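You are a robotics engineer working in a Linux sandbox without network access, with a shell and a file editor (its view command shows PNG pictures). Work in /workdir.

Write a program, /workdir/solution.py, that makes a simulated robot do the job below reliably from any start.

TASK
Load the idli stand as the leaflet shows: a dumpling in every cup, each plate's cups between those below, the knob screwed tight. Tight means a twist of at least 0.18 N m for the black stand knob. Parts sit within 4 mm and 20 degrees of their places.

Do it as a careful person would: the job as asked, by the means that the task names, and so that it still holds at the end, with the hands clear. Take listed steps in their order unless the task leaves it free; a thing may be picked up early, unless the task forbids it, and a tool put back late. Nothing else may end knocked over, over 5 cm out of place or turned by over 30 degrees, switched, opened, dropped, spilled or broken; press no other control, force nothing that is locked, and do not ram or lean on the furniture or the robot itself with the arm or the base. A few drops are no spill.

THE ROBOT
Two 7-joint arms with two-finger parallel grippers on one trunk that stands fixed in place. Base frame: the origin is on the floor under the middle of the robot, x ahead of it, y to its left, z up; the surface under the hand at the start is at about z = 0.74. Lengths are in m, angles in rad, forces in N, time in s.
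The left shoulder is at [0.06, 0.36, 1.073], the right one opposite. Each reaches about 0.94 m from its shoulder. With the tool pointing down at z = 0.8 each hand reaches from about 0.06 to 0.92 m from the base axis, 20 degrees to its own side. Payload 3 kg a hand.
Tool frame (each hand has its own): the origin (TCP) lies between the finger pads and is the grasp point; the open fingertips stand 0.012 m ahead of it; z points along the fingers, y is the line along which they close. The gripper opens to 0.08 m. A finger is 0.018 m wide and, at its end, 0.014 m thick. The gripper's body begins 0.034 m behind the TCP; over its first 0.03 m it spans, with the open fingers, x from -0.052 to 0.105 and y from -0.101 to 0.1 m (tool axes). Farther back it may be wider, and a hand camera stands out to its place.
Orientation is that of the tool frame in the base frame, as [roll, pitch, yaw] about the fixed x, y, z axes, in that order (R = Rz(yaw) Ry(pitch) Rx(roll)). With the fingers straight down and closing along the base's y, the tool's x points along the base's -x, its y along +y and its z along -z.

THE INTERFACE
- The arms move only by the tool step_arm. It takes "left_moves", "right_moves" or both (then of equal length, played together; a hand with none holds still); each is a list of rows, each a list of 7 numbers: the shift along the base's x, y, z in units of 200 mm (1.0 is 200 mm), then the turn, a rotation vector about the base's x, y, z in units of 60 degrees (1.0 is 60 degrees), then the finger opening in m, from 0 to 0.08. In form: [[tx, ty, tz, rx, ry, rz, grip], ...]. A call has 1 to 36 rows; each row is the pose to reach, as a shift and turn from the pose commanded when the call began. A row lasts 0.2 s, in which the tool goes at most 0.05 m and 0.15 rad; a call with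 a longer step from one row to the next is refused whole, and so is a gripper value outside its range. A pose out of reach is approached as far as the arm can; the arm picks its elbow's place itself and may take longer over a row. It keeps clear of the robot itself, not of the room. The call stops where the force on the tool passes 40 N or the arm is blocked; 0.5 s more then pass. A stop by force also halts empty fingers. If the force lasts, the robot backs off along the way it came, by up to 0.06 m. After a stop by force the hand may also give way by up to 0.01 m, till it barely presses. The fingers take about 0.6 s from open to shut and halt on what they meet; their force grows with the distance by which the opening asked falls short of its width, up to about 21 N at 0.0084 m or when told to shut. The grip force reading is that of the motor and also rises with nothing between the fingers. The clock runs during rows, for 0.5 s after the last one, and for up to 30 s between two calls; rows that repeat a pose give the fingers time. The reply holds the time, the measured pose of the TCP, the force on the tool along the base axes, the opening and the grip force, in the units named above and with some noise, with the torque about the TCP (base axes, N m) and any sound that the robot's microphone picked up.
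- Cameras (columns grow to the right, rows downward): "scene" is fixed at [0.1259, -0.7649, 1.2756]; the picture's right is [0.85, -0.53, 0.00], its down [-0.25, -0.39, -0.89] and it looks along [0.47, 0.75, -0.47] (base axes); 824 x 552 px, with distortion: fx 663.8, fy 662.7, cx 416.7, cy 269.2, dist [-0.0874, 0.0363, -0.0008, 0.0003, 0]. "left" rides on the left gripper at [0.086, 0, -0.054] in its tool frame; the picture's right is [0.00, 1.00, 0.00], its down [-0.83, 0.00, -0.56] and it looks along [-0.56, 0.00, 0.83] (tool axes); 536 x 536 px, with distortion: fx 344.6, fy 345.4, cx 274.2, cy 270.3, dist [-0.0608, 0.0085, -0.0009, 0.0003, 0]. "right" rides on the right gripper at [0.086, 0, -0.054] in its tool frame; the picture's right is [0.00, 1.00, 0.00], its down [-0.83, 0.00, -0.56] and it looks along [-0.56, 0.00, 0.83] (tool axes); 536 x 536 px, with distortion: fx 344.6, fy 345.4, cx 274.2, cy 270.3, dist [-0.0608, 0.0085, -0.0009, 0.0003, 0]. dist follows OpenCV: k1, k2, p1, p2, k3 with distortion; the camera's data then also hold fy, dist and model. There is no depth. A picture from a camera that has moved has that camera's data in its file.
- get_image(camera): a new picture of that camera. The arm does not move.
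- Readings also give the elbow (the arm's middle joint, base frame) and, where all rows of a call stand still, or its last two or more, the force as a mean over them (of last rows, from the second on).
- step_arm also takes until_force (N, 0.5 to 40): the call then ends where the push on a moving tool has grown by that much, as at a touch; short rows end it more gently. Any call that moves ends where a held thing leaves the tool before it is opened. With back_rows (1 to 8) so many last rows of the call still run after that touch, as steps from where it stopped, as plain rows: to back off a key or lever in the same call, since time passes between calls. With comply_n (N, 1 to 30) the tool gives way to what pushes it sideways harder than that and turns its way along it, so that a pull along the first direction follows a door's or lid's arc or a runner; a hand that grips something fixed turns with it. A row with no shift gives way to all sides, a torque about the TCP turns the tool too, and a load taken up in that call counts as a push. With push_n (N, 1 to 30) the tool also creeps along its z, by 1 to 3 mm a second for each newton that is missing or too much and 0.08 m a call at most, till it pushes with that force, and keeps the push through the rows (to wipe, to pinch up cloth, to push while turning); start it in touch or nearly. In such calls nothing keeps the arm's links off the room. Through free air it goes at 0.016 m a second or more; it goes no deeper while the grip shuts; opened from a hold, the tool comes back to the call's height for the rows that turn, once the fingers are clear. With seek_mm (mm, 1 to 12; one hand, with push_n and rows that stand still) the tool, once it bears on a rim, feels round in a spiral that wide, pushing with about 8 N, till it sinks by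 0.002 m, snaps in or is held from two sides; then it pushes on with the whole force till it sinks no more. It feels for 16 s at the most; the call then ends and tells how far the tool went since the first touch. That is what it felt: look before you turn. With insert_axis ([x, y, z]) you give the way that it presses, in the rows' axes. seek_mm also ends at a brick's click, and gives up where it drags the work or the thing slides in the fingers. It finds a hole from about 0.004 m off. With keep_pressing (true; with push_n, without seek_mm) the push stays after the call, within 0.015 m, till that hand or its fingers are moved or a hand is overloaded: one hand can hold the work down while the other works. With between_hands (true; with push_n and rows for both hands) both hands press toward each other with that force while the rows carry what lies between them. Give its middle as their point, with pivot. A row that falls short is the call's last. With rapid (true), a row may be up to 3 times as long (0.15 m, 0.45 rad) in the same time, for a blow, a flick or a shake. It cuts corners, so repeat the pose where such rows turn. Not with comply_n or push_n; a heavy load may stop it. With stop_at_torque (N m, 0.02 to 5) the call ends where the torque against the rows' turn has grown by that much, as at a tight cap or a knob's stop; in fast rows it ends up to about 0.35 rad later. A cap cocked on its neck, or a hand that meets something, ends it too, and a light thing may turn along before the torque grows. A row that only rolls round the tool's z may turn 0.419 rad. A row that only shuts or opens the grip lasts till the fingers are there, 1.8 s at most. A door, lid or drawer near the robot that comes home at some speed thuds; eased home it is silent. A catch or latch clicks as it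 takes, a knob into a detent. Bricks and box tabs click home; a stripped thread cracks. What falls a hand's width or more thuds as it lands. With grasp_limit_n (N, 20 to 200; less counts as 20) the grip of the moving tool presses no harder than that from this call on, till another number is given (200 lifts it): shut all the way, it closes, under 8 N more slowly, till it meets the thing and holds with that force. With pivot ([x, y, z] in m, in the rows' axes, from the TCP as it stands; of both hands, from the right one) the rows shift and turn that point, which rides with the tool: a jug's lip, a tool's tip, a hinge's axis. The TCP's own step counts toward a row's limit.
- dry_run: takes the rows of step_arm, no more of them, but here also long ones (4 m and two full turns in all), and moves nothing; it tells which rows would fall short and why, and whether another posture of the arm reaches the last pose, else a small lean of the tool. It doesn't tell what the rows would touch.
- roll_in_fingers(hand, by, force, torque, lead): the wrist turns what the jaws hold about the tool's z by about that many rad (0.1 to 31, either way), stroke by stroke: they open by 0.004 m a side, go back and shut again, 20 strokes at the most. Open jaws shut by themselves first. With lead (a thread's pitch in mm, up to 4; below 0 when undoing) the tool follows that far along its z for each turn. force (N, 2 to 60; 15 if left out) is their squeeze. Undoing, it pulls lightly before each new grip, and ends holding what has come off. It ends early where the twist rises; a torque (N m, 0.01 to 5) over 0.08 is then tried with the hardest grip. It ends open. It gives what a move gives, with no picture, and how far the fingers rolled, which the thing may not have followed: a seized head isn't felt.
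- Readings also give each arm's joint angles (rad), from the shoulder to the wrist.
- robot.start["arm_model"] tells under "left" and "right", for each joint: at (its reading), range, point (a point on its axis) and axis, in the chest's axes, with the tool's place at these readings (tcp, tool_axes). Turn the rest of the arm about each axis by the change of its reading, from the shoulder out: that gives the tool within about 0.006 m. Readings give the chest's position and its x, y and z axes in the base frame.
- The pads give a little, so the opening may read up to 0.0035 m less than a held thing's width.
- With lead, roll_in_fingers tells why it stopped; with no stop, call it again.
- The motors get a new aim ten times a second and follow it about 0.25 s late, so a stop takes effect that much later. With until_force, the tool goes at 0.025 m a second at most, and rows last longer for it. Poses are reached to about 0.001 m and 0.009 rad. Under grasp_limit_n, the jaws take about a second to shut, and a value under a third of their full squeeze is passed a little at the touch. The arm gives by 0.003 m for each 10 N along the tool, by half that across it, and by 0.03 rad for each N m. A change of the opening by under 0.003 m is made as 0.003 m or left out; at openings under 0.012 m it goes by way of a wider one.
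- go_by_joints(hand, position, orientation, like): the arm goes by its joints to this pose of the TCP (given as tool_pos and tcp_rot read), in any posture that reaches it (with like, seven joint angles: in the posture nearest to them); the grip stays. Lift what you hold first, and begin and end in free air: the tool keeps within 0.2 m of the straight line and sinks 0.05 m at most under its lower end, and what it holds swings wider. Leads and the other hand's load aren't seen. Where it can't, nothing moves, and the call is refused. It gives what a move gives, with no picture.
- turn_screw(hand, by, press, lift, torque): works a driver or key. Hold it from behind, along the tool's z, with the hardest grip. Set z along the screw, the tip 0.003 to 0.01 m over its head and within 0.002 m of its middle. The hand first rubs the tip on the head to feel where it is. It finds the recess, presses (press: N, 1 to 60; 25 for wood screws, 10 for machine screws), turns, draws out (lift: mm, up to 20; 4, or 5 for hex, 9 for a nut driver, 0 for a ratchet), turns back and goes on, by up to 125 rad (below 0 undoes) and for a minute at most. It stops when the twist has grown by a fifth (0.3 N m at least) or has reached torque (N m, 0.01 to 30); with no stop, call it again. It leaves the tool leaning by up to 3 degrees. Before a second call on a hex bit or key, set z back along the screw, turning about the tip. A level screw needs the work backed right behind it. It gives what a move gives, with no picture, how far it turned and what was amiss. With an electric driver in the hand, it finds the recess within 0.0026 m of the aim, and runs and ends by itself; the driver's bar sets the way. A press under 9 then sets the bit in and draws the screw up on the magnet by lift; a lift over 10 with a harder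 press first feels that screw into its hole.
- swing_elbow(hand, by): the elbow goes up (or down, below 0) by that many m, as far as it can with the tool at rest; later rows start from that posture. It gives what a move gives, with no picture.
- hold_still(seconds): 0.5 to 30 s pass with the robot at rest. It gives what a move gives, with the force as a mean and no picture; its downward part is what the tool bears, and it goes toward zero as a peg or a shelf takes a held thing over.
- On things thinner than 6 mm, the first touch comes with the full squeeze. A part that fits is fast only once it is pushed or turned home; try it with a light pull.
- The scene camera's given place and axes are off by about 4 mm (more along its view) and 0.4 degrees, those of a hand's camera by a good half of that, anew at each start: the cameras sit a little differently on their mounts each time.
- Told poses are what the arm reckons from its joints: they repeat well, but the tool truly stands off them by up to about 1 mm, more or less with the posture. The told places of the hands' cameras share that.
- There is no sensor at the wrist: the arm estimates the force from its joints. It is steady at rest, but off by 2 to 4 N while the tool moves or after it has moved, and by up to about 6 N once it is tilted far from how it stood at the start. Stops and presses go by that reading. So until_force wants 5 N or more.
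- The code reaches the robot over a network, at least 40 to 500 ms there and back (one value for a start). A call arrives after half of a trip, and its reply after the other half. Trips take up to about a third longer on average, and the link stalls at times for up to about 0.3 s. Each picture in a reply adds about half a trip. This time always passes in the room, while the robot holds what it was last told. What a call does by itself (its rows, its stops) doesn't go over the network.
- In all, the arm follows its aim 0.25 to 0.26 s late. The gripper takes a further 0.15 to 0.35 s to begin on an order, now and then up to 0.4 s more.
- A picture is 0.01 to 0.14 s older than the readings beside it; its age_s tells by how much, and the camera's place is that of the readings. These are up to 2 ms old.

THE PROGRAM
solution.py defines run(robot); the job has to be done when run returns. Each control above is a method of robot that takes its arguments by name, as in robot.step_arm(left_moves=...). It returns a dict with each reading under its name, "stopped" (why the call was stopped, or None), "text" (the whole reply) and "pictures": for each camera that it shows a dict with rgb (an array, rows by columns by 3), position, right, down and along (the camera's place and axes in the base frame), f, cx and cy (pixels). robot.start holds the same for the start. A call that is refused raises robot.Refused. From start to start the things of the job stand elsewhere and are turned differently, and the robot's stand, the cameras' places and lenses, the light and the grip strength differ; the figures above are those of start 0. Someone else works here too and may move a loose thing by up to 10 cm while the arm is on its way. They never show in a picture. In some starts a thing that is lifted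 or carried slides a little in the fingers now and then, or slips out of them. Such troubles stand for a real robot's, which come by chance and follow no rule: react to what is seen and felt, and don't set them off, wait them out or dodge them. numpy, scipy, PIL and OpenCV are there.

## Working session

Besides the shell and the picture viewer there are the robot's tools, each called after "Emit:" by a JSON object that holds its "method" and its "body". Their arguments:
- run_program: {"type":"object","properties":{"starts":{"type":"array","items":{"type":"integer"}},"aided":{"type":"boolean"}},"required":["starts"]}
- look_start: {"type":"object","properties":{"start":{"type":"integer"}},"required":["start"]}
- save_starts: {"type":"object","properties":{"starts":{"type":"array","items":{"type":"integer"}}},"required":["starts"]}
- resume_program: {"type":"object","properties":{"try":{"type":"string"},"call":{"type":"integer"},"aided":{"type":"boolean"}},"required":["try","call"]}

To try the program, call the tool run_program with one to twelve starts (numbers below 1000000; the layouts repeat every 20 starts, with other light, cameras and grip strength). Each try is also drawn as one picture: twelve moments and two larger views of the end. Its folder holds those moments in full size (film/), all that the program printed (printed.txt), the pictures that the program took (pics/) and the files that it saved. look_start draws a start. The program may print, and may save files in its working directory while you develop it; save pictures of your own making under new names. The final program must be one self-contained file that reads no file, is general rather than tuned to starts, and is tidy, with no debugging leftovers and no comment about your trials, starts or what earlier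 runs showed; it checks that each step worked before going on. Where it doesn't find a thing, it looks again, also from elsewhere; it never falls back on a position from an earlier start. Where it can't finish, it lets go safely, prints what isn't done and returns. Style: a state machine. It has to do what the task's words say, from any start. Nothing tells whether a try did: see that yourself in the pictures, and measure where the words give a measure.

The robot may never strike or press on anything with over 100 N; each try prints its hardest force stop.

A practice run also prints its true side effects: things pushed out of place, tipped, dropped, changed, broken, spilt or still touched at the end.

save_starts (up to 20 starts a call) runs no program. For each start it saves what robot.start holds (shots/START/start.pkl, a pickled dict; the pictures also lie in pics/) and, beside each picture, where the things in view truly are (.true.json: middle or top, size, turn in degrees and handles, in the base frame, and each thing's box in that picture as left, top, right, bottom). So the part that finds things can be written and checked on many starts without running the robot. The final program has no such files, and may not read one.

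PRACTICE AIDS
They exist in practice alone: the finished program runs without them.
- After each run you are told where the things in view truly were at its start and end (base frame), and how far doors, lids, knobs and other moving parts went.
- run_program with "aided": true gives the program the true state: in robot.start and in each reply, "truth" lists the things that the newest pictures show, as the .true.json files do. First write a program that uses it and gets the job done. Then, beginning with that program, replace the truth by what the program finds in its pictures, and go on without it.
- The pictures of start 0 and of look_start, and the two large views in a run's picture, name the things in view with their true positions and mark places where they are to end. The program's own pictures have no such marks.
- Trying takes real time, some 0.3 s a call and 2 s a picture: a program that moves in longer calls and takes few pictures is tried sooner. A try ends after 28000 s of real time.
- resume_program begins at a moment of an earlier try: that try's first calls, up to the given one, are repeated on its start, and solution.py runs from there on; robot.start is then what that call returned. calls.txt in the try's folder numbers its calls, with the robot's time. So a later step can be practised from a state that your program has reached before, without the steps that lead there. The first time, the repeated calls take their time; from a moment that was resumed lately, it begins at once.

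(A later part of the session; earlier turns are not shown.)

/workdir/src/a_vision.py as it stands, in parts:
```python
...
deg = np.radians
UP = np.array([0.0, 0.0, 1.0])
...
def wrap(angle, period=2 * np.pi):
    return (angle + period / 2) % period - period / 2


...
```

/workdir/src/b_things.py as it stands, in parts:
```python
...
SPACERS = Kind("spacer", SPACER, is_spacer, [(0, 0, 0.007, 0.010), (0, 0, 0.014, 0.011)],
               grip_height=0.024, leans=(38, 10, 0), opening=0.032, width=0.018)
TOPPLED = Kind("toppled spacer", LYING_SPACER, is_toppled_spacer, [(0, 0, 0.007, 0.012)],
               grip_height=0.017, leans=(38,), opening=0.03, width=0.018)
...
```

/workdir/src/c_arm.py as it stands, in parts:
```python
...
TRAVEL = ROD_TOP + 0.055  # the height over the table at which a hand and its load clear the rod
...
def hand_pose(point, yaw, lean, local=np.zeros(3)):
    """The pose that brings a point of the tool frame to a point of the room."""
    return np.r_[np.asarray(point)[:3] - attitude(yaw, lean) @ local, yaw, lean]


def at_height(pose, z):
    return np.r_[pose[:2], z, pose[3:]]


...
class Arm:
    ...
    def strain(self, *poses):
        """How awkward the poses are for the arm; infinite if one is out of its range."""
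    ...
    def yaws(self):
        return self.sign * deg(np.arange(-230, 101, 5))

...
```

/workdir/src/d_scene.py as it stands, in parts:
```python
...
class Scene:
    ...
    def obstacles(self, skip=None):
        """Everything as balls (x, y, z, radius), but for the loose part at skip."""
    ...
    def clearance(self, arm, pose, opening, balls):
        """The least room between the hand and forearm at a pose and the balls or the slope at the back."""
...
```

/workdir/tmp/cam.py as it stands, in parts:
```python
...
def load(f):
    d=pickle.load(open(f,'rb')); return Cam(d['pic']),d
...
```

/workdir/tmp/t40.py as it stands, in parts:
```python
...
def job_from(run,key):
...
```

View /workdir/runs/055_start50/film.png

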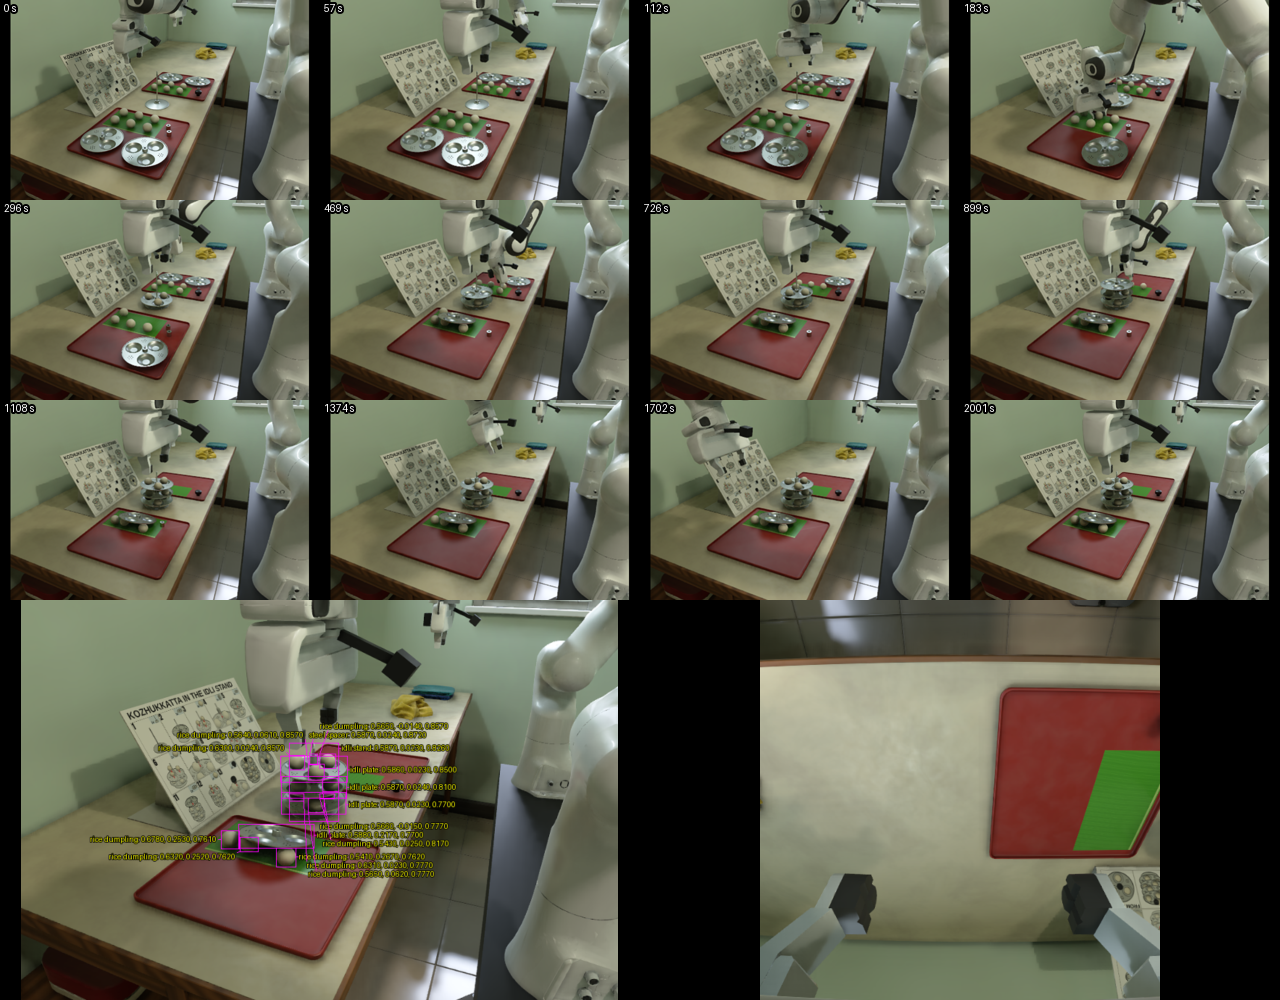

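View /workdir/runs/055_start55/film.png

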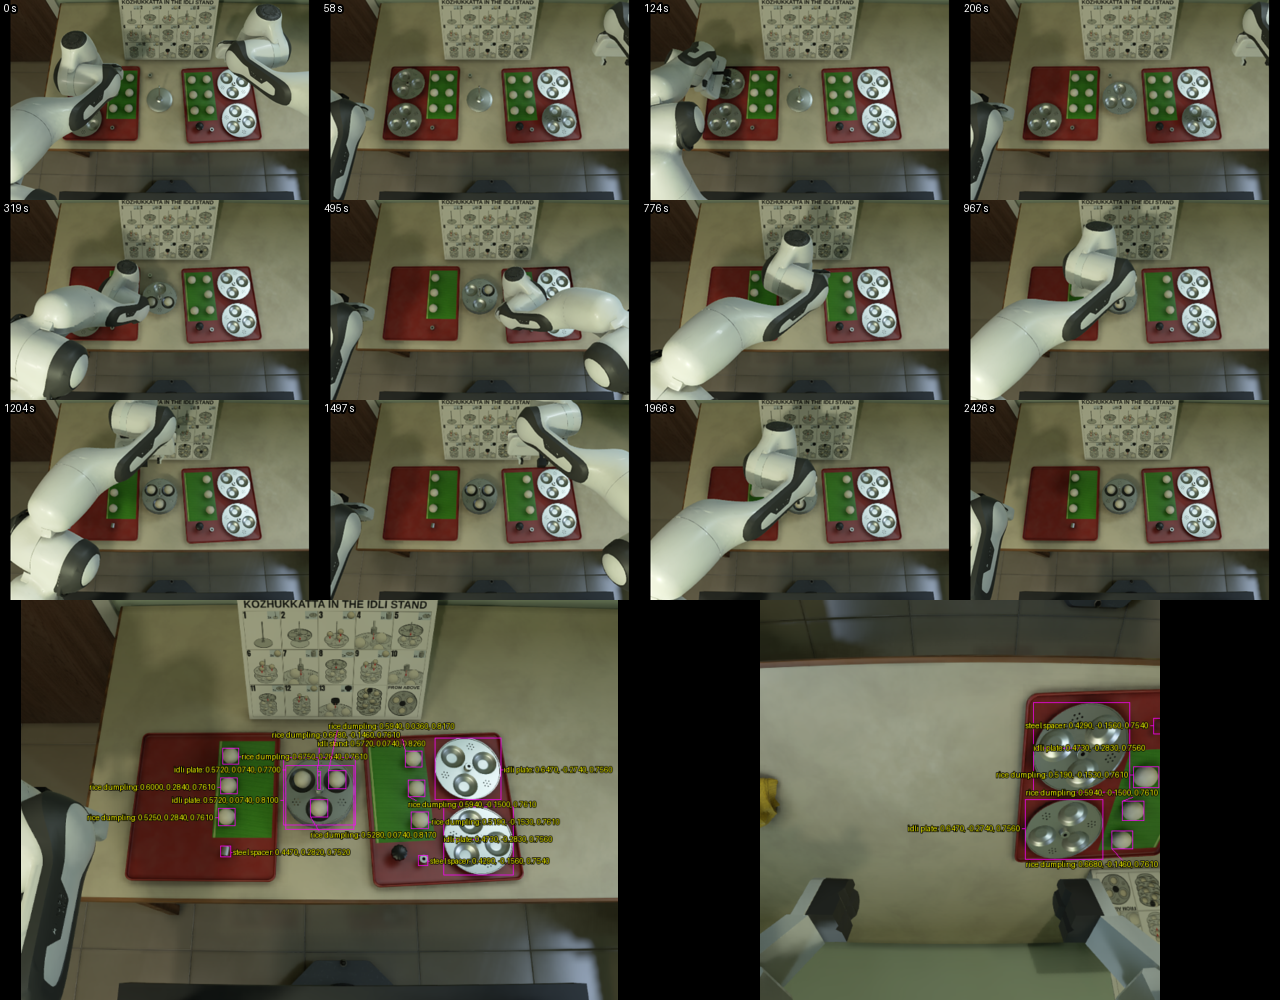

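```bash
cd /workdir/tmp && cat > t69.py <<'EOF'
from t40 import *
S=pickle.load(open('/workdir/runs/055_start55/dev.pkl','rb'))['snaps']
for k in [k for k in S if k[1]=='approach' and k[0] in range(322,365)]:
    j=job_from('055_start55',k); s=j.scene
    print(k,s.stand[:3],s.loose[SPACERS],s.loose[TOPPLED])
    for src in s.loose[TOPPLED]:
        balls=s.obstacles(skip=src)
        for arm in j.arms[:1]:
          for lean in deg([38,0,-20]):
            for yaw in arm.yaws():
                if abs(wrap(yaw-src[3],np.pi/2))>deg(2.6): continue
                g=hand_pose(src[:3]+TOPPLED.grip_height*UP,yaw,lean)
                print(np.degrees(g[3:]).round(),round(arm.strain(g,at_height(g,arm.table+TRAVEL)),2),round(s.clearance(arm,g,TOPPLED.opening,balls)*1e3,1))
EOF
python t69.py; cd ..; awk '$1>=76 && $1<=84' runs/055_start55/log.txt | cut -c1-200;  awk '$1>=436 && $1<=456' runs/055_start67/log.txt | cut -c1-200; awk '$1>=148 && $1<=185' runs/055_start57/log.txt | cut -c1-250; grep -h "left the tool" runs/0[45]*/log.txt | grep "!" | sed 's/the commanded pose is now the measured one//' | cut -c1-200
```

```text
(345, 'approach') [0.57257648 0.07441577 0.7398964 ] [array([ 0.42858648, -0.15564364,  0.7438964 ,  0.        ,  0.        ,
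        0.        ])] [array([0.44590116, 0.28392281, 0.7438964 , 3.00797379, 0.        ,
       0.        ])]
[-190.   38.] inf 43.7
[-100.   38.] 0.56 21.2
[-10.  38.] 0.0 -13.3
[80. 38.] 0.66 5.7
[-190.    0.] 2.16 27.0
[-100.    0.] 1.15 15.0
[-10.   0.] 1.0 28.4
[80.  0.] 2.09 15.0
[-190.  -20.] 1.2 0.7
[-100.  -20.] 0.41 9.8
[-10. -20.] inf 46.0
[ 80. -20.] inf 19.2
(364, 'approach') [0.57202034 0.0747529  0.73981188] [array([ 0.42819467, -0.15510141,  0.74381188,  0.        ,  0.        ,
        0.        ])] [array([0.44508625, 0.28420773, 0.74381188, 3.00455745, 0.        ,
       0.        ])]
[-190.   38.] inf 43.6
[-100.   38.] 0.57 21.1
[-10.  38.] 0.0 -13.3
[80. 38.] 0.66 5.8
[-190.    0.] 2.17 27.0
[-100.    0.] 1.16 15.0
[-10.   0.] 1.01 28.4
[80.  0.] 2.09 15.0
[-190.  -20.] 1.2 0.7
[-100.  -20.] 0.42 9.9
[-10. -20.] inf 45.9
[ 80. -20.] inf 19.2
  82   ! grip step_arm stopped in row 1 (left hand): the held thing left the tool; the commanded pose is now the measured one [] [([1.4, 1.0, 3.8], 0.0359, 2.1, 0.7682)]
  82 TROUBLE grip: the left arm stopped: stopped in row 1 (left hand): the held thing left the tool; the commanded pose is now the measured one
 440 inspect plate dz -0.2445 yaw 59.55 at [493 66.3] [0.809] [0.262 0.222 0.0871] off [0 0 0] collar 0.1111 knob 0.04252 0000
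 440 q right [-0.033 0.234 0.836 1.82 -0.333 1.21 -1.27]
 442 approach dumpling right [0.462 -0.172 0.743 0] [25 12] 25 [-1.01 1.22 0 0]
 452   ! grip step_arm stopped in row 1 (right hand): the held thing left the tool; the commanded pose is now the measured one [] [([0.8, 2.5, 2.9], 0.03, 7.6, 0.7681)]
 452 TROUBLE grip: the right arm stopped: stopped in row 1 (right hand): the held thing left the tool; the commanded pose is now the measured one
 148 inspect dumpling dz -0.7207 yaw -0.4173 at [537 -37.8] [0.871] [0.864 0.757 0.712] off [0.621 2.11 0.517] collar 0.1258 knob 0.08047 1110
 148 q left [0.272 0.445 0.44 1.82 -0.342 0.819 -2.43]
 150   ! approach step_arm None ['left hand out of reach, approached as far as the arm can: row 23 (row 23: the arm is stretched; short by 0.003 m and 0.122 rad)'] [([0.9, -0.7, -0.1], 0.0322, 0.1, 0.9669)]
 151   ! approach step_arm None ['left hand out of reach, approached as far as the arm can: row 1 (row 1: the arm is stretched; short by 0.003 m and 0.07 rad)'] [([-1.2, -1.4, 0.1], 0.0322, 0.2, 0.9668)]
 151 TROUBLE approach: the left arm stopped: the pose was not reached
 161   ! survey go_by_joints None [] []
 169 survey {'plate': 3, 'spacer': 3, 'dumpling': 9, 'knob': 1, 'toppled spacer': 0} [0.537 -0.04 0.739] 0.7543
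 171 inspect None dz -0.2935 yaw -0.6572 at [538 -38] [0.775] [0.806 0.789 0.902] off [0.357 1.21 0.0535] collar -0.05221 knob 0.2723 1110
 171 q right [0.358 0.143 0.222 2.16 -0.084 0.986 -0.243]
 174 approach spacer right [0.638 -0.0273 0.739 0] [-10 38] -35 [0.385 -0.271 0 0]
 178 grip spacer 0.0166 0 44 [638 -27.3 764]
 178 down spacer 0.0166 0 44 3.1 [0.246 0.222 0.351]
 181 load spacer [-0.118 -0.591 -2.06] [0 0 0] [0.831]
 181 rod True [-0.931 0.964] [0.149 0.251] [0.552] [0.828]
 185 poke [0.722 0.326 -9.84] [-0.6, 0.0, 1.7]
  56   ! grip step_arm stopped in row 6 (left hand): the held thing left the tool;  [] [([-1.5, 0.0, -0.3], 0.0, 24.2, 0.8813)]
 218   ! grip step_arm stopped in row 4 (left hand): the held thing left the tool;  [] [([-2.3, 1.9, -0.5], 0.0, 34.8, 0.8418)]
 182   ! grip step_arm stopped in row 6 (right hand): the held thing left the tool;  [] [([-0.5, -1.4, -1.4], 0.0, 23.1, 0.8824)]
 451   ! sight step_arm stopped in row 8 (left hand): the held thing left the tool;  [] [([0.9, 1.0, 2.7], 0.0, 23.3, 0.9673)]
 176   ! grip step_arm stopped in row 4 (left hand): the held thing left the tool;  [] [([-0.6, -0.8, 1.9], 0.0, 30.6, 0.8395)]
 461   ! grip step_arm stopped in row 4 (right hand): the held thing left the tool;  [] [([1.2, -1.4, -1.3], 0.0, 31.4, 0.8391)]
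 407   ! grip step_arm stopped in row 7 (right hand): the held thing left the tool;  [] [([1.8, -3.6, -0.9], 0.0, 26.0, 0.9095)]
 407   ! grip step_arm stopped in row 7 (right hand): the held thing left the tool;  [] [([1.1, -1.4, -2.4], 0.0, 26.4, 0.9071)]
 194   ! grip step_arm stopped in row 4 (right hand): the held thing left the tool;  [] [([0.1, -1.8, -0.5], 0.0, 30.5, 0.839)]
  57   ! grip step_arm stopped in row 8 (right hand): the held thing left the tool;  ['heard: thud'] [([-0.1, 1.0, -0.2], 0.0, 33.4, 0.9618)]
 347   ! grip step_arm stopped in row 6 (left hand): the held thing left the tool;  [] [([-0.6, 0.9, 0.7], 0.0, 29.7, 0.9026)]
 293   ! grip step_arm stopped in row 6 (right hand): the held thing left the tool;  [] [([0.4, -1.6, -0.3], 0.0, 19.7, 0.8903)]
 178   ! sight step_arm stopped in row 6 (left hand): the held thing left the tool;  [] [([-0.9, 3.5, -2.3], 0.0, 16.5, 0.9674)]
  82   ! grip step_arm stopped in row 1 (left hand): the held thing left the tool;  [] [([1.4, 1.0, 3.8], 0.0359, 2.1, 0.7682)]
 322   ! grip step_arm stopped in row 6 (left hand): the held thing left the tool;  [] [([-0.5, -0.8, 3.8], 0.0, 15.8, 0.9032)]
 452   ! grip step_arm stopped in row 1 (right hand): the held thing left the tool;  [] [([0.8, 2.5, 2.9], 0.03, 7.6, 0.7681)]
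```

```bash
cd /workdir && ls && wc -l src/* && cat src/head.txt && cat src/a_vision.py
```

```text
build.py
pics
runs
shots
solution.py
src
start0
tmp
  230 src/a_vision.py
  198 src/b_things.py
  254 src/c_arm.py
  186 src/d_scene.py
   69 src/dev.py
  624 src/e_job.py
   12 src/head.txt
 1573 total
"""Loads the idli stand: four plates with three dumplings each, spacers between them, the knob on top.

Things are found by fitting their outlines to the hand cameras' pictures. The job is a state machine:

    start > calibrate > survey > inspect > approach > grip, and then for a
        dumpling:         fill_cup > release > inspect
        plate or spacer:  sight > thread > release > inspect
        knob:             sight > screw_on > inspect > tighten > inspect > finish

Inspect may call for turn_plate or straighten, a toppled spacer goes by way of
stand_up, and any step that fails leads to recover.
"""
import cv2
import numpy as np
from scipy.optimize import least_squares
from scipy.spatial.transform import Rotation

deg = np.radians
UP = np.array([0.0, 0.0, 1.0])


# ---------------------------------------------------------------- Geometry and pictures

def unit(v):
    return v / np.linalg.norm(v, axis=-1, keepdims=True)


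def wrap(angle, period=2 * np.pi):
    return (angle + period / 2) % period - period / 2


def heading(angle):
    return np.stack([np.cos(angle), np.sin(angle), np.zeros_like(angle)], -1)


def apart(a, b):
    """Horizontal distance."""
    return np.linalg.norm(np.asarray(a)[..., :2] - np.asarray(b)[..., :2], axis=-1)


def upright(x, y, z, yaw=0.0):
    return np.array([x, y, z, yaw, 0.0, 0.0])


def arc(radius, z, count, middle=(0.0, 0.0, 0.0), span=(0.0, 360.0)):
    """Points on a level circle, each with its tangent."""
    angle = deg(span[0] + (span[1] - span[0]) * (np.arange(count) + 0.5) / count)
    return np.hstack([middle + radius * heading(angle) + z * UP, heading(angle + np.pi / 2)])


def flanks(radius, low, high, count):
    """The two sides of an upright cylinder that is seen from the x axis."""
    return np.array([[0, y, z, 0, 0, 1] for y in (-radius, radius) for z in np.linspace(low, high, count)])


def laid_down(*parts):
    """The edges of an upright thing that is seen from the x axis, turned so that its top points along x."""
    return np.vstack(parts)[:, [2, 1, 0, 5, 4, 3]]


class Outline:
    """Edges of a thing about its origin.

    A pose is (x, y, z, yaw, tilt about x, tilt about y). An "upright" outline
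    turns its x axis to the camera, a "round" one its z axis, and a "lying" one
    rolls its z axis to it; they turn about a point that lies higher than the
    origin by lift. A search tries each of the yaws.
    """

    def __init__(self, *parts, facing=None, lift=0.0, yaws=(0.0,)):
        self.points, self.tangents = np.hsplit(np.vstack(parts), 2)
        self.facing, self.lift, self.yaws = facing, lift, yaws

    def placed(self, poses, eye):
        poses = np.atleast_2d(poses)
        origins = poses[:, :3] + self.lift * UP
        sight = unit(eye - origins)
        if self.facing == "lying":
            along = heading(poses[:, 3])
            side = unit(np.cross(sight, along))
            axes = np.stack([along, side, np.cross(along, side)], 1)
        elif self.facing:
            side = unit(np.cross(UP, sight) + 1e-9)
            top = sight if self.facing == "round" else np.broadcast_to(UP, sight.shape)
            axes = np.stack([np.cross(side, top), side, top], 1)
        else:
            axes = Rotation.from_euler("zxy", poses[:, 3:]).as_matrix().transpose(0, 2, 1)
        return origins[:, None] + self.points @ axes, self.tangents @ axes


def finger_blocks(gap):
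    """Corners of the fingers' tips and roots in the tool frame."""
    tip = (0.010, ((-0.001, 0.014), (0.016, 0.014), (-0.001, -0.011), (0.018, -0.011)))
    root = (0.012, ((0.002, -0.004), (0.017, 0.0), (0.016, -0.036), (0.036, -0.032)))
    return [np.array([(x, sign * (gap / 2 + y), z) for x in (-half, half) for y, z in section])
            for sign in (-1, 1) for half, section in (tip, root)]


class View:
    """A hand camera's picture with the camera's place."""

    def __init__(self, picture, tool, tool_axes, gap, mount):
        self.picture = picture
        self.rgb = cv2.GaussianBlur(picture["rgb"].astype(np.float32), (0, 0), 0.7)
        self.lens = np.array([[picture["f"], 0, picture["cx"]], [0, picture["fy"], picture["cy"]], [0, 0, 1]])
        self.dist = np.array(picture["dist"], float)
        self.brightness = np.median(self.rgb[::4, ::4])
        self.remount(mount)
        light = cv2.GaussianBlur(self.rgb, (0, 0), 8).mean(2, keepdims=True) + 25
        dx, dy = (cv2.Scharr(self.rgb, cv2.CV_32F, *order) / 32 / light for order in ((1, 0), (0, 1)))
        self.edges = np.dstack([(dx * dx).mean(2), (dx * dy).mean(2), (dy * dy).mean(2), np.ones_like(light)])
        self.grain = 3 * np.median(self.edges[..., 0] + self.edges[..., 2]) + 1e-5
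        for block in finger_blocks(gap):
            self.hide(tool + block @ tool_axes.T)

    def remount(self, mount):
        """Corrects the camera's told place by a shift and a turn in its own axes."""
        told = Rotation.from_matrix([self.picture[key] for key in ("right", "down", "along")]).as_matrix()
        self.eye = np.array(self.picture["position"]) + mount[:3] @ told
        self.axes = Rotation.from_rotvec(mount[3:]).as_matrix() @ told

    def rim_of(self, outline, pose):
        """The points of an outline in the room, as this camera sees it at a pose."""
        return outline.placed(pose, self.eye)[0][0]

    def hide(self, points):
        """Leaves out what lies behind the hull of these points."""
        cv2.fillConvexPoly(self.edges, cv2.convexHull(self.project(points).astype(np.int32)), (0, 0, 0, 0))

    def project(self, points):
        x, y, z = np.moveaxis((points - self.eye) @ self.axes.T, -1, 0)
        z = np.maximum(z, 1e-3)
        x, y = np.clip(x / z, -2, 2), np.clip(y / z, -2, 2)
        k1, k2, p1, p2, k3 = self.dist
        r2 = x * x + y * y
        scale = 1 + r2 * (k1 + r2 * (k2 + r2 * k3))
        u = x * scale + 2 * p1 * x * y + p2 * (r2 + 2 * x * x)
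        v = y * scale + 2 * p2 * x * y + p1 * (r2 + 2 * y * y)
        return np.stack([u * self.lens[0, 0] + self.lens[0, 2], v * self.lens[1, 1] + self.lens[1, 2]], -1)

    def pixels_per_mm(self, pose):
        return self.lens[0, 0] / np.linalg.norm(self.eye - pose[:3]) / 1000

    def on_level(self, pixels, z):
        flat = cv2.undistortPoints(pixels.reshape(-1, 1, 2).astype(float), self.lens, self.dist)[:, 0]
        rays = np.c_[flat, np.ones(len(flat))] @ self.axes
        return self.eye + rays * ((z - self.eye[2]) / np.minimum(rays[:, 2:], -0.05))

    @staticmethod
    def sample(image, pixels):
        pixels = pixels.astype(np.float32)
        rows = pixels.reshape(len(pixels), -1, 2)
        parts = [cv2.remap(image, rows[k:k + 30000], None, cv2.INTER_LINEAR) for k in range(0, len(rows), 30000)]
        return np.concatenate(parts).reshape(pixels.shape[:-1] + image.shape[2:])

    def shows(self, points):
        return self.sample(self.edges, self.project(points))[..., 3] > 0.99

    def colours(self, points):
        """The colours at those of the points that are in plain sight."""
        return self.sample(self.rgb, self.project(points))[self.shows(points)]

    def trace(self, outline, poses):
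        """Where the outline falls in the picture, and its normals there."""
        points, tangents = outline.placed(poses, self.eye)
        pixels = self.project(points)
        along = unit(self.project(points + 1e-4 * tangents) - pixels + 1e-9)
        return pixels, along[..., ::-1] * (-1, 1)

    def edge_across(self, pixels, normals):
        """The squared contrast across the normals, that in all ways, and visibility."""
        xx, xy, yy, seen = np.moveaxis(self.sample(self.edges, pixels), -1, 0)
        nx, ny = np.moveaxis(normals, -1, 0)
        return xx * nx * nx + 2 * xy * nx * ny + yy * ny * ny, xx + yy, seen

    def match(self, outline, poses, slack=0.0, share=0.6):
        """How well the picture's edges follow the outline, give or take slack pixels; 1 is best.

        The score falls where less than this share of the outline is in sight.
        """
        poses, scores = np.atleast_2d(poses), []
        for chunk in np.array_split(poses, 1 + len(poses) * len(outline.points) // 200000):
            pixels, normals = self.trace(outline, chunk)
            agreement = -1.0
            for shift in {-slack, 0.0, slack}:
                across, total, seen = self.edge_across(pixels + shift * normals, normals)
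                agreement = np.maximum(agreement, (2 * across - total) / (total + self.grain))
            scores.append(np.sum(agreement * seen, 1) / np.maximum(seen.sum(1), share * seen.shape[1]))
        return np.concatenate(scores)

    def search(self, outline, z, least, most):
        """The best poses of an outline on a level, over the whole picture."""
        grid = np.stack(np.meshgrid(*(np.arange(0, n, 2) for n in self.rgb.shape[1::-1])), -1)
        poses = np.tile(upright(0, 0, z), (grid.size // 2, 1))
        poses[:, :2] = self.on_level(grid, z + outline.lift + outline.points[:, 2].mean())[:, :2]
        scores = np.array([self.match(outline, poses + upright(0, 0, 0, yaw)) for yaw in outline.yaws])
        poses[:, 3] = np.take(outline.yaws, scores.argmax(0))
        scores = scores.max(0).astype(np.float32).reshape(grid.shape[:2])
        peaks = np.flatnonzero((scores >= cv2.dilate(scores, np.ones((7, 7)))) & (scores > least))
        return poses[peaks[np.argsort(-scores.flat[peaks])][:most]]

    def snap(self, outline, pose, reach):
        """The edge nearest to each point of the outline: pixel, normal and weight."""
        pixels, normals = (a[0] for a in self.trace(outline, pose))
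        steps = np.linspace(-reach, reach, 25)
        across, total, seen = self.edge_across(pixels[:, None] + steps[:, None] * normals[:, None], normals[:, None])
        height = np.sqrt(np.maximum(across, 0)) * (1 - 0.3 * (steps / reach) ** 2)
        best, rows = height.argmax(1), np.arange(len(pixels))
        near = np.maximum(height - 0.7 * height.max(1, keepdims=True), 0) * (abs(steps - steps[best, None]) < 1.3)
        offset = (near * steps).sum(1) / (near.sum(1) + 1e-9)
        weight = np.maximum(2 * across - total, 0)[rows, best] / (total[rows, best] + 2 * self.grain)
        weight *= (best > 0) & (best < len(steps) - 1) & (seen.min(1) > 0.99)
        return pixels + offset[:, None] * normals, normals, weight

    def misfit(self, outline, pose, snapped):
        pixels, normals, weight = snapped
        return ((self.project(self.rim_of(outline, pose)) - pixels) * normals).sum(1) * weight


def lattice(pose, **spans):
    """Poses round a pose; a span is (how far, step)."""
    names = ("x", "y", "z", "yaw", "tilt_x", "tilt_y")
    steps = [np.arange(-spans[n][0], spans[n][0] + 1e-9, spans[n][1]) if n in spans else [0.0] for n in names]
    return pose + np.stack(np.meshgrid(*steps), -1).reshape(-1, 6)


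def best_of(views, outline, poses):
    return poses[np.argmax(sum(view.match(outline, poses) for view in views))]


def refine(views, outline, pose, free):
    """Draws the outline onto the edges of the pictures by the free parts of its pose."""
    pose = np.array(pose, float)
    for reach in (3.0, 2.0, 1.5):
        snapped, start = [view.snap(outline, pose, reach) for view in views], pose.copy()

        def misfit(change):
            pose[free] = start[free] + change * 1e-3
            return np.concatenate([v.misfit(outline, pose, s) for v, s in zip(views, snapped)] + [0.02 * change])

        misfit(least_squares(misfit, np.zeros(len(free)), loss="soft_l1", f_scale=0.3).x)
    return pose
```

```bash
cd /workdir && cat src/b_things.py
```

```text
from a_vision import *

# ---------------------------------------------------------------- The things and how they look

# Sizes of the things; heights count from a thing's foot.
TRAY, TRAY_RIM = 0.004, 0.012
PLATE_RADIUS, PLATE_FACE, HUB_FOOT, HUB_TOP = 0.0795, 0.012, 0.004, 0.024
CUP_CIRCLE, CUP_TURN, CUP_FLOOR = 0.044, deg(120), 0.001
SPACER_RADIUS, SPACER_TOP = 0.009, 0.022
DUMPLING_RADIUS, DUMPLING_MIDDLE = 0.0187, 0.017
KNOB_RADIUS = 0.0165
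STAND_RADIUS, FIRST_SEAT, TIER, ROD_TOP = 0.060, 0.018, 0.040, 0.172

STEAM_HOLES = [arc(0.0015, PLATE_FACE, 6, 0.0577 * heading(a) + r * heading(b))
               for a in deg([60, 180, 300])
               for r, b in [(0.0, 0.0)] + [(0.0076, b) for b in deg(range(30, 390, 60))]]
CUP_RIMS = [arc(0.029, PLATE_FACE, 40, CUP_CIRCLE * heading(a)) for a in deg([0, 120, 240])]
HOLES = Outline(*STEAM_HOLES)
RIM = Outline(arc(PLATE_RADIUS - 0.001, PLATE_FACE, 40))
PLATE = Outline(*STEAM_HOLES, *CUP_RIMS)
SPACER = Outline(arc(SPACER_RADIUS, SPACER_TOP, 24), arc(0.0035, SPACER_TOP, 16))
COLLAR = Outline(arc(SPACER_RADIUS, SPACER_TOP, 14, span=(-75, 75)), flanks(SPACER_RADIUS, 0.004, 0.02, 5),
                 facing="upright")
LYING_SPACER = Outline(laid_down(flanks(SPACER_RADIUS, -0.008, 0.008, 8),
                                 *(arc(SPACER_RADIUS, end, 8, span=(-55, 55)) for end in (-0.0105, 0.0105))),
                       facing="lying", lift=SPACER_RADIUS, yaws=deg(range(0, 180, 12)))
DUMPLING = Outline(arc(DUMPLING_RADIUS, 0, 32), facing="round", lift=DUMPLING_MIDDLE)
LUMP = Outline(arc(DUMPLING_RADIUS, 0, 40), facing="round", lift=DUMPLING_MIDDLE + 0.0012)
SKIN = Outline(arc(0.004, 0, 8), arc(0.008, 0, 16), arc(0.012, 0, 24), facing="round", lift=DUMPLING_MIDDLE)
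KNOB = Outline(arc(KNOB_RADIUS, 0.0265, 18, span=(90, 270)), arc(KNOB_RADIUS, 0.013, 18, span=(-90, 90)),
               facing="upright")
FOOT = Outline(arc(STAND_RADIUS, 0.002, 40))
BASE = Outline(arc(STAND_RADIUS, 0.002, 60), arc(0.009, 0.022, 16), flanks(0.003, 0.03, 0.16, 12), facing="upright")
SHAFT_EDGES = flanks(0.003, ROD_TOP - 0.05, ROD_TOP - 0.002, 14)
TIP_EDGES = (arc(0.0021, ROD_TOP, 12), arc(0.003, ROD_TOP - 0.001, 8, span=(90, 270)),
             arc(0.003, ROD_TOP - 0.014, 8, span=(-70, 70)))
SHAFT = Outline(SHAFT_EDGES, facing="upright")
TIP = Outline(*TIP_EDGES, facing="upright")
ROD = Outline(SHAFT_EDGES, *TIP_EDGES, facing="upright")


def distinct(poses, gap):
    kept = []
    for pose in poses:
        if all(apart(pose, other) > gap for other in kept):
            kept.append(pose)
    return kept


def settle(views, outline, guess, far):
    """The best fit within so far of the guess."""
    span, free = (far, min(far / 4, 0.001)), [0, 1, 3] if outline.facing == "lying" else [0, 1]
    return refine(views, outline, best_of(views, outline, lattice(guess, x=span, y=span)), free)


def ring_colours(view, pose, radius, z):
    return view.colours(pose[:3] + arc(radius, z, 16)[:, :3])


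def is_red(colours):
    return colours[..., 0] > 1.45 * colours[..., 1:].max(-1)


def is_green(colours):
    return colours[..., 1] > 1.25 * colours[..., ::2].max(-1)


def fit_plate(view, guess):
    """The plate whose rim is about at the guess; a middling fit may sit on the wrong holes, so it is sought wider."""
    rim = best_of([view], RIM, lattice(guess, x=(0.003, 0.001), y=(0.003, 0.001), z=(0.008, 0.002)))
    for far in (0.001, 0.003):
        turns = [lattice(start, x=(far, 0.001), y=(far, 0.001), yaw=(deg(60), deg(1.5))) for start in (guess, rim)]
        pose = best_of([view], PLATE, np.vstack(turns))
        sight = (view.eye - pose[:3]) / (view.eye[2] - pose[2])
        depths = pose + np.arange(-0.009, 0.01, 0.0015)[:, None] * upright(*sight)
        near = [lattice(start, x=(0.002, 0.001), y=(0.002, 0.001), yaw=(deg(1.5), deg(1.5))) for start in depths]
        pose = refine([view], PLATE, best_of([view], PLATE, np.vstack(near)), [0, 1, 2, 3])
        if not 0.3 < view.match(PLATE, pose)[0] < 0.62:
            break
    return pose


def is_plate(view, pose):
    return view.match(HOLES, pose)[0] > 0.3 and view.match(PLATE, pose)[0] > 0.45


def find_plates(view, level):
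    fits = [fit_plate(view, guess) for guess in view.search(RIM, level, 0.5, 4)]
    return distinct([pose for pose in fits if is_plate(view, pose)], 0.05)


def dumpling_likeness(view, pose):
    """High for a pale ball with a clear outline and a smooth skin."""
    pixels, normals = view.trace(SKIN, pose)
    _, contrast, seen = view.edge_across(pixels, normals)
    seen = seen > 0.99
    if seen.mean() < 0.75:
        return 0.0
    colour = np.median(view.sample(view.rgb, pixels)[seen], 0)
    if colour.min() < 0.5 * colour.max() or colour.mean() < 0.55 * view.brightness:
        return 0.0
    scale = view.pixels_per_mm(pose)
    return view.match(DUMPLING, pose, slack=scale)[0] - 4 * scale * np.sqrt(np.percentile(contrast[seen], 80))


def is_dumpling(view, pose):
    return dumpling_likeness(view, pose) > 0.55


def dumpling_offset(view, guess):
    """How far a dumpling lies from the guess; as it is lumpy, all places that fit it well count."""
    poses = lattice(guess, x=(0.007, 0.0005), y=(0.007, 0.0005))
    scores = view.match(LUMP, poses, slack=0.85 * view.pixels_per_mm(guess))
    return np.average(poses - guess, 0, np.maximum(scores - scores.max() + 0.1, 0))[:3]


def is_glint(view, pose):
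    """A lamp's reflection on the floor looks like a ball, but is far brighter than all round it."""
    middle, around = ring_colours(view, pose, 0.005, DUMPLING_MIDDLE), ring_colours(view, pose, 0.05, DUMPLING_MIDDLE)
    return min(len(middle), len(around)) > 0 and np.median(around.max(1)) < 0.63 * np.median(middle.max(1))


def is_spacer(view, pose):
    bore, top = (ring_colours(view, pose, radius, SPACER_TOP) for radius in (0.001, 0.0063))
    if min(len(bore), len(top)) < 14 or view.match(SPACER, pose)[0] < 0.62:
        return False
    return view.pixels_per_mm(pose) > 1.5 or np.median(bore[:, 1]) < 0.85 * np.percentile(top[:, 1], 15)


def is_toppled_spacer(view, pose):
    return view.match(LYING_SPACER, pose)[0] > 0.7


def is_knob(view, pose):
    head, around = ring_colours(view, pose, 0.011, 0.024), ring_colours(view, pose, 0.028, 0.01)
    if min(len(head), len(around)) < 10 or view.match(KNOB, pose, slack=0.6 * view.pixels_per_mm(pose))[0] < 0.66:
        return False
    grey = np.mean(is_red(head + 10) | is_green(head + 10)) < 0.2
    return grey and np.percentile(head.max(1), 20) < 0.65 * np.median(around.max(1)) and not is_dumpling(view, pose)


class Kind:
    """How one kind of part looks, what room it takes up and how it is gripped."""

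    def __init__(self, name, outline, is_there, balls, grip_height, leans, opening, width):
        self.name, self.outline, self.is_there, self.balls = name, outline, is_there, np.array(balls)
        self.grip_height, self.leans, self.opening, self.width = grip_height, deg(leans), opening, width

    def find(self, view, level):
        if self is PLATES:
            return find_plates(view, level)
        fits = [settle([view], self.outline, guess, 0.002) for guess in view.search(self.outline, level, 0.42, 24)]
        return distinct([pose for pose in fits if self.is_there(view, pose)], 0.015)


def ring(radius, z, ball):
    """Balls (x, y, z, radius) that line a level circle."""
    return np.insert(arc(radius - ball, z, int(2 * np.pi * (radius - ball) / ball) + 1)[:, :3], 3, ball, axis=1)


def disc(radius, z, ball):
    return np.vstack([ring(r, z, ball) for r in np.arange(radius, ball, -2 * ball)])


PLATES = Kind("plate", PLATE, is_plate, [*disc(PLATE_RADIUS, 0.006, 0.006), (0, 0, 0.016, 0.011)],
              grip_height=0.029, leans=(38, 10), opening=0.04, width=0.019)
SPACERS = Kind("spacer", SPACER, is_spacer, [(0, 0, 0.007, 0.010), (0, 0, 0.014, 0.011)],
               grip_height=0.024, leans=(38, 10, 0), opening=0.032, width=0.018)
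TOPPLED = Kind("toppled spacer", LYING_SPACER, is_toppled_spacer, [(0, 0, 0.007, 0.012)],
               grip_height=0.017, leans=(38,), opening=0.03, width=0.018)
DUMPLINGS = Kind("dumpling", DUMPLING, is_dumpling, [(0, 0, DUMPLING_MIDDLE, 0.019)],
                 grip_height=0.021, leans=(12, 0, 24, 36, -24), opening=0.04, width=0.038)
KNOBS = Kind("knob", KNOB, is_knob, [(0, 0, 0.017, 0.018)],
             grip_height=0.027, leans=(0,), opening=0.048, width=0.034)


def fit_mount(views, poses):
    """The camera's offset on its mount, from several views of one plate at rest.

    In each view the hand may stand a little off its told place. Gives the
    offset, the plate's pose and whether the views agree.
    """
    snapped = [view.snap(HOLES, refine([view], HOLES, pose, [0, 1, 2, 3]), 2.0) for view, pose in zip(views, poses)]
    first = upright(*np.mean(poses, 0)[:3], poses[0][3])
    turns = [np.round((pose[3] - first[3]) / CUP_TURN) * CUP_TURN for pose in poses]

    def misfit(change):
        mount, plate, strays = np.split(change, [6, 10])
        errors = [mount / (2.5, 2.5, 5, 4, 4, 4), strays / 0.3]
        for view, edges, turn, stray in zip(views, snapped, turns, strays.reshape(-1, 3)):
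            view.remount(mount * 1e-3)
            pose = first + upright(*plate * 1e-3) + upright(*stray * 1e-3, turn)
            errors.append(view.misfit(HOLES, pose, edges) / 0.5)
        return np.concatenate(errors)

    fit = least_squares(misfit, np.zeros(10 + 3 * len(views)))
    mount, plate, strays = np.split(fit.x * 1e-3, [6, 10])
    return mount, first + upright(*plate), np.std(fit.fun) < 1.0 and abs(strays).max() < 0.002
```

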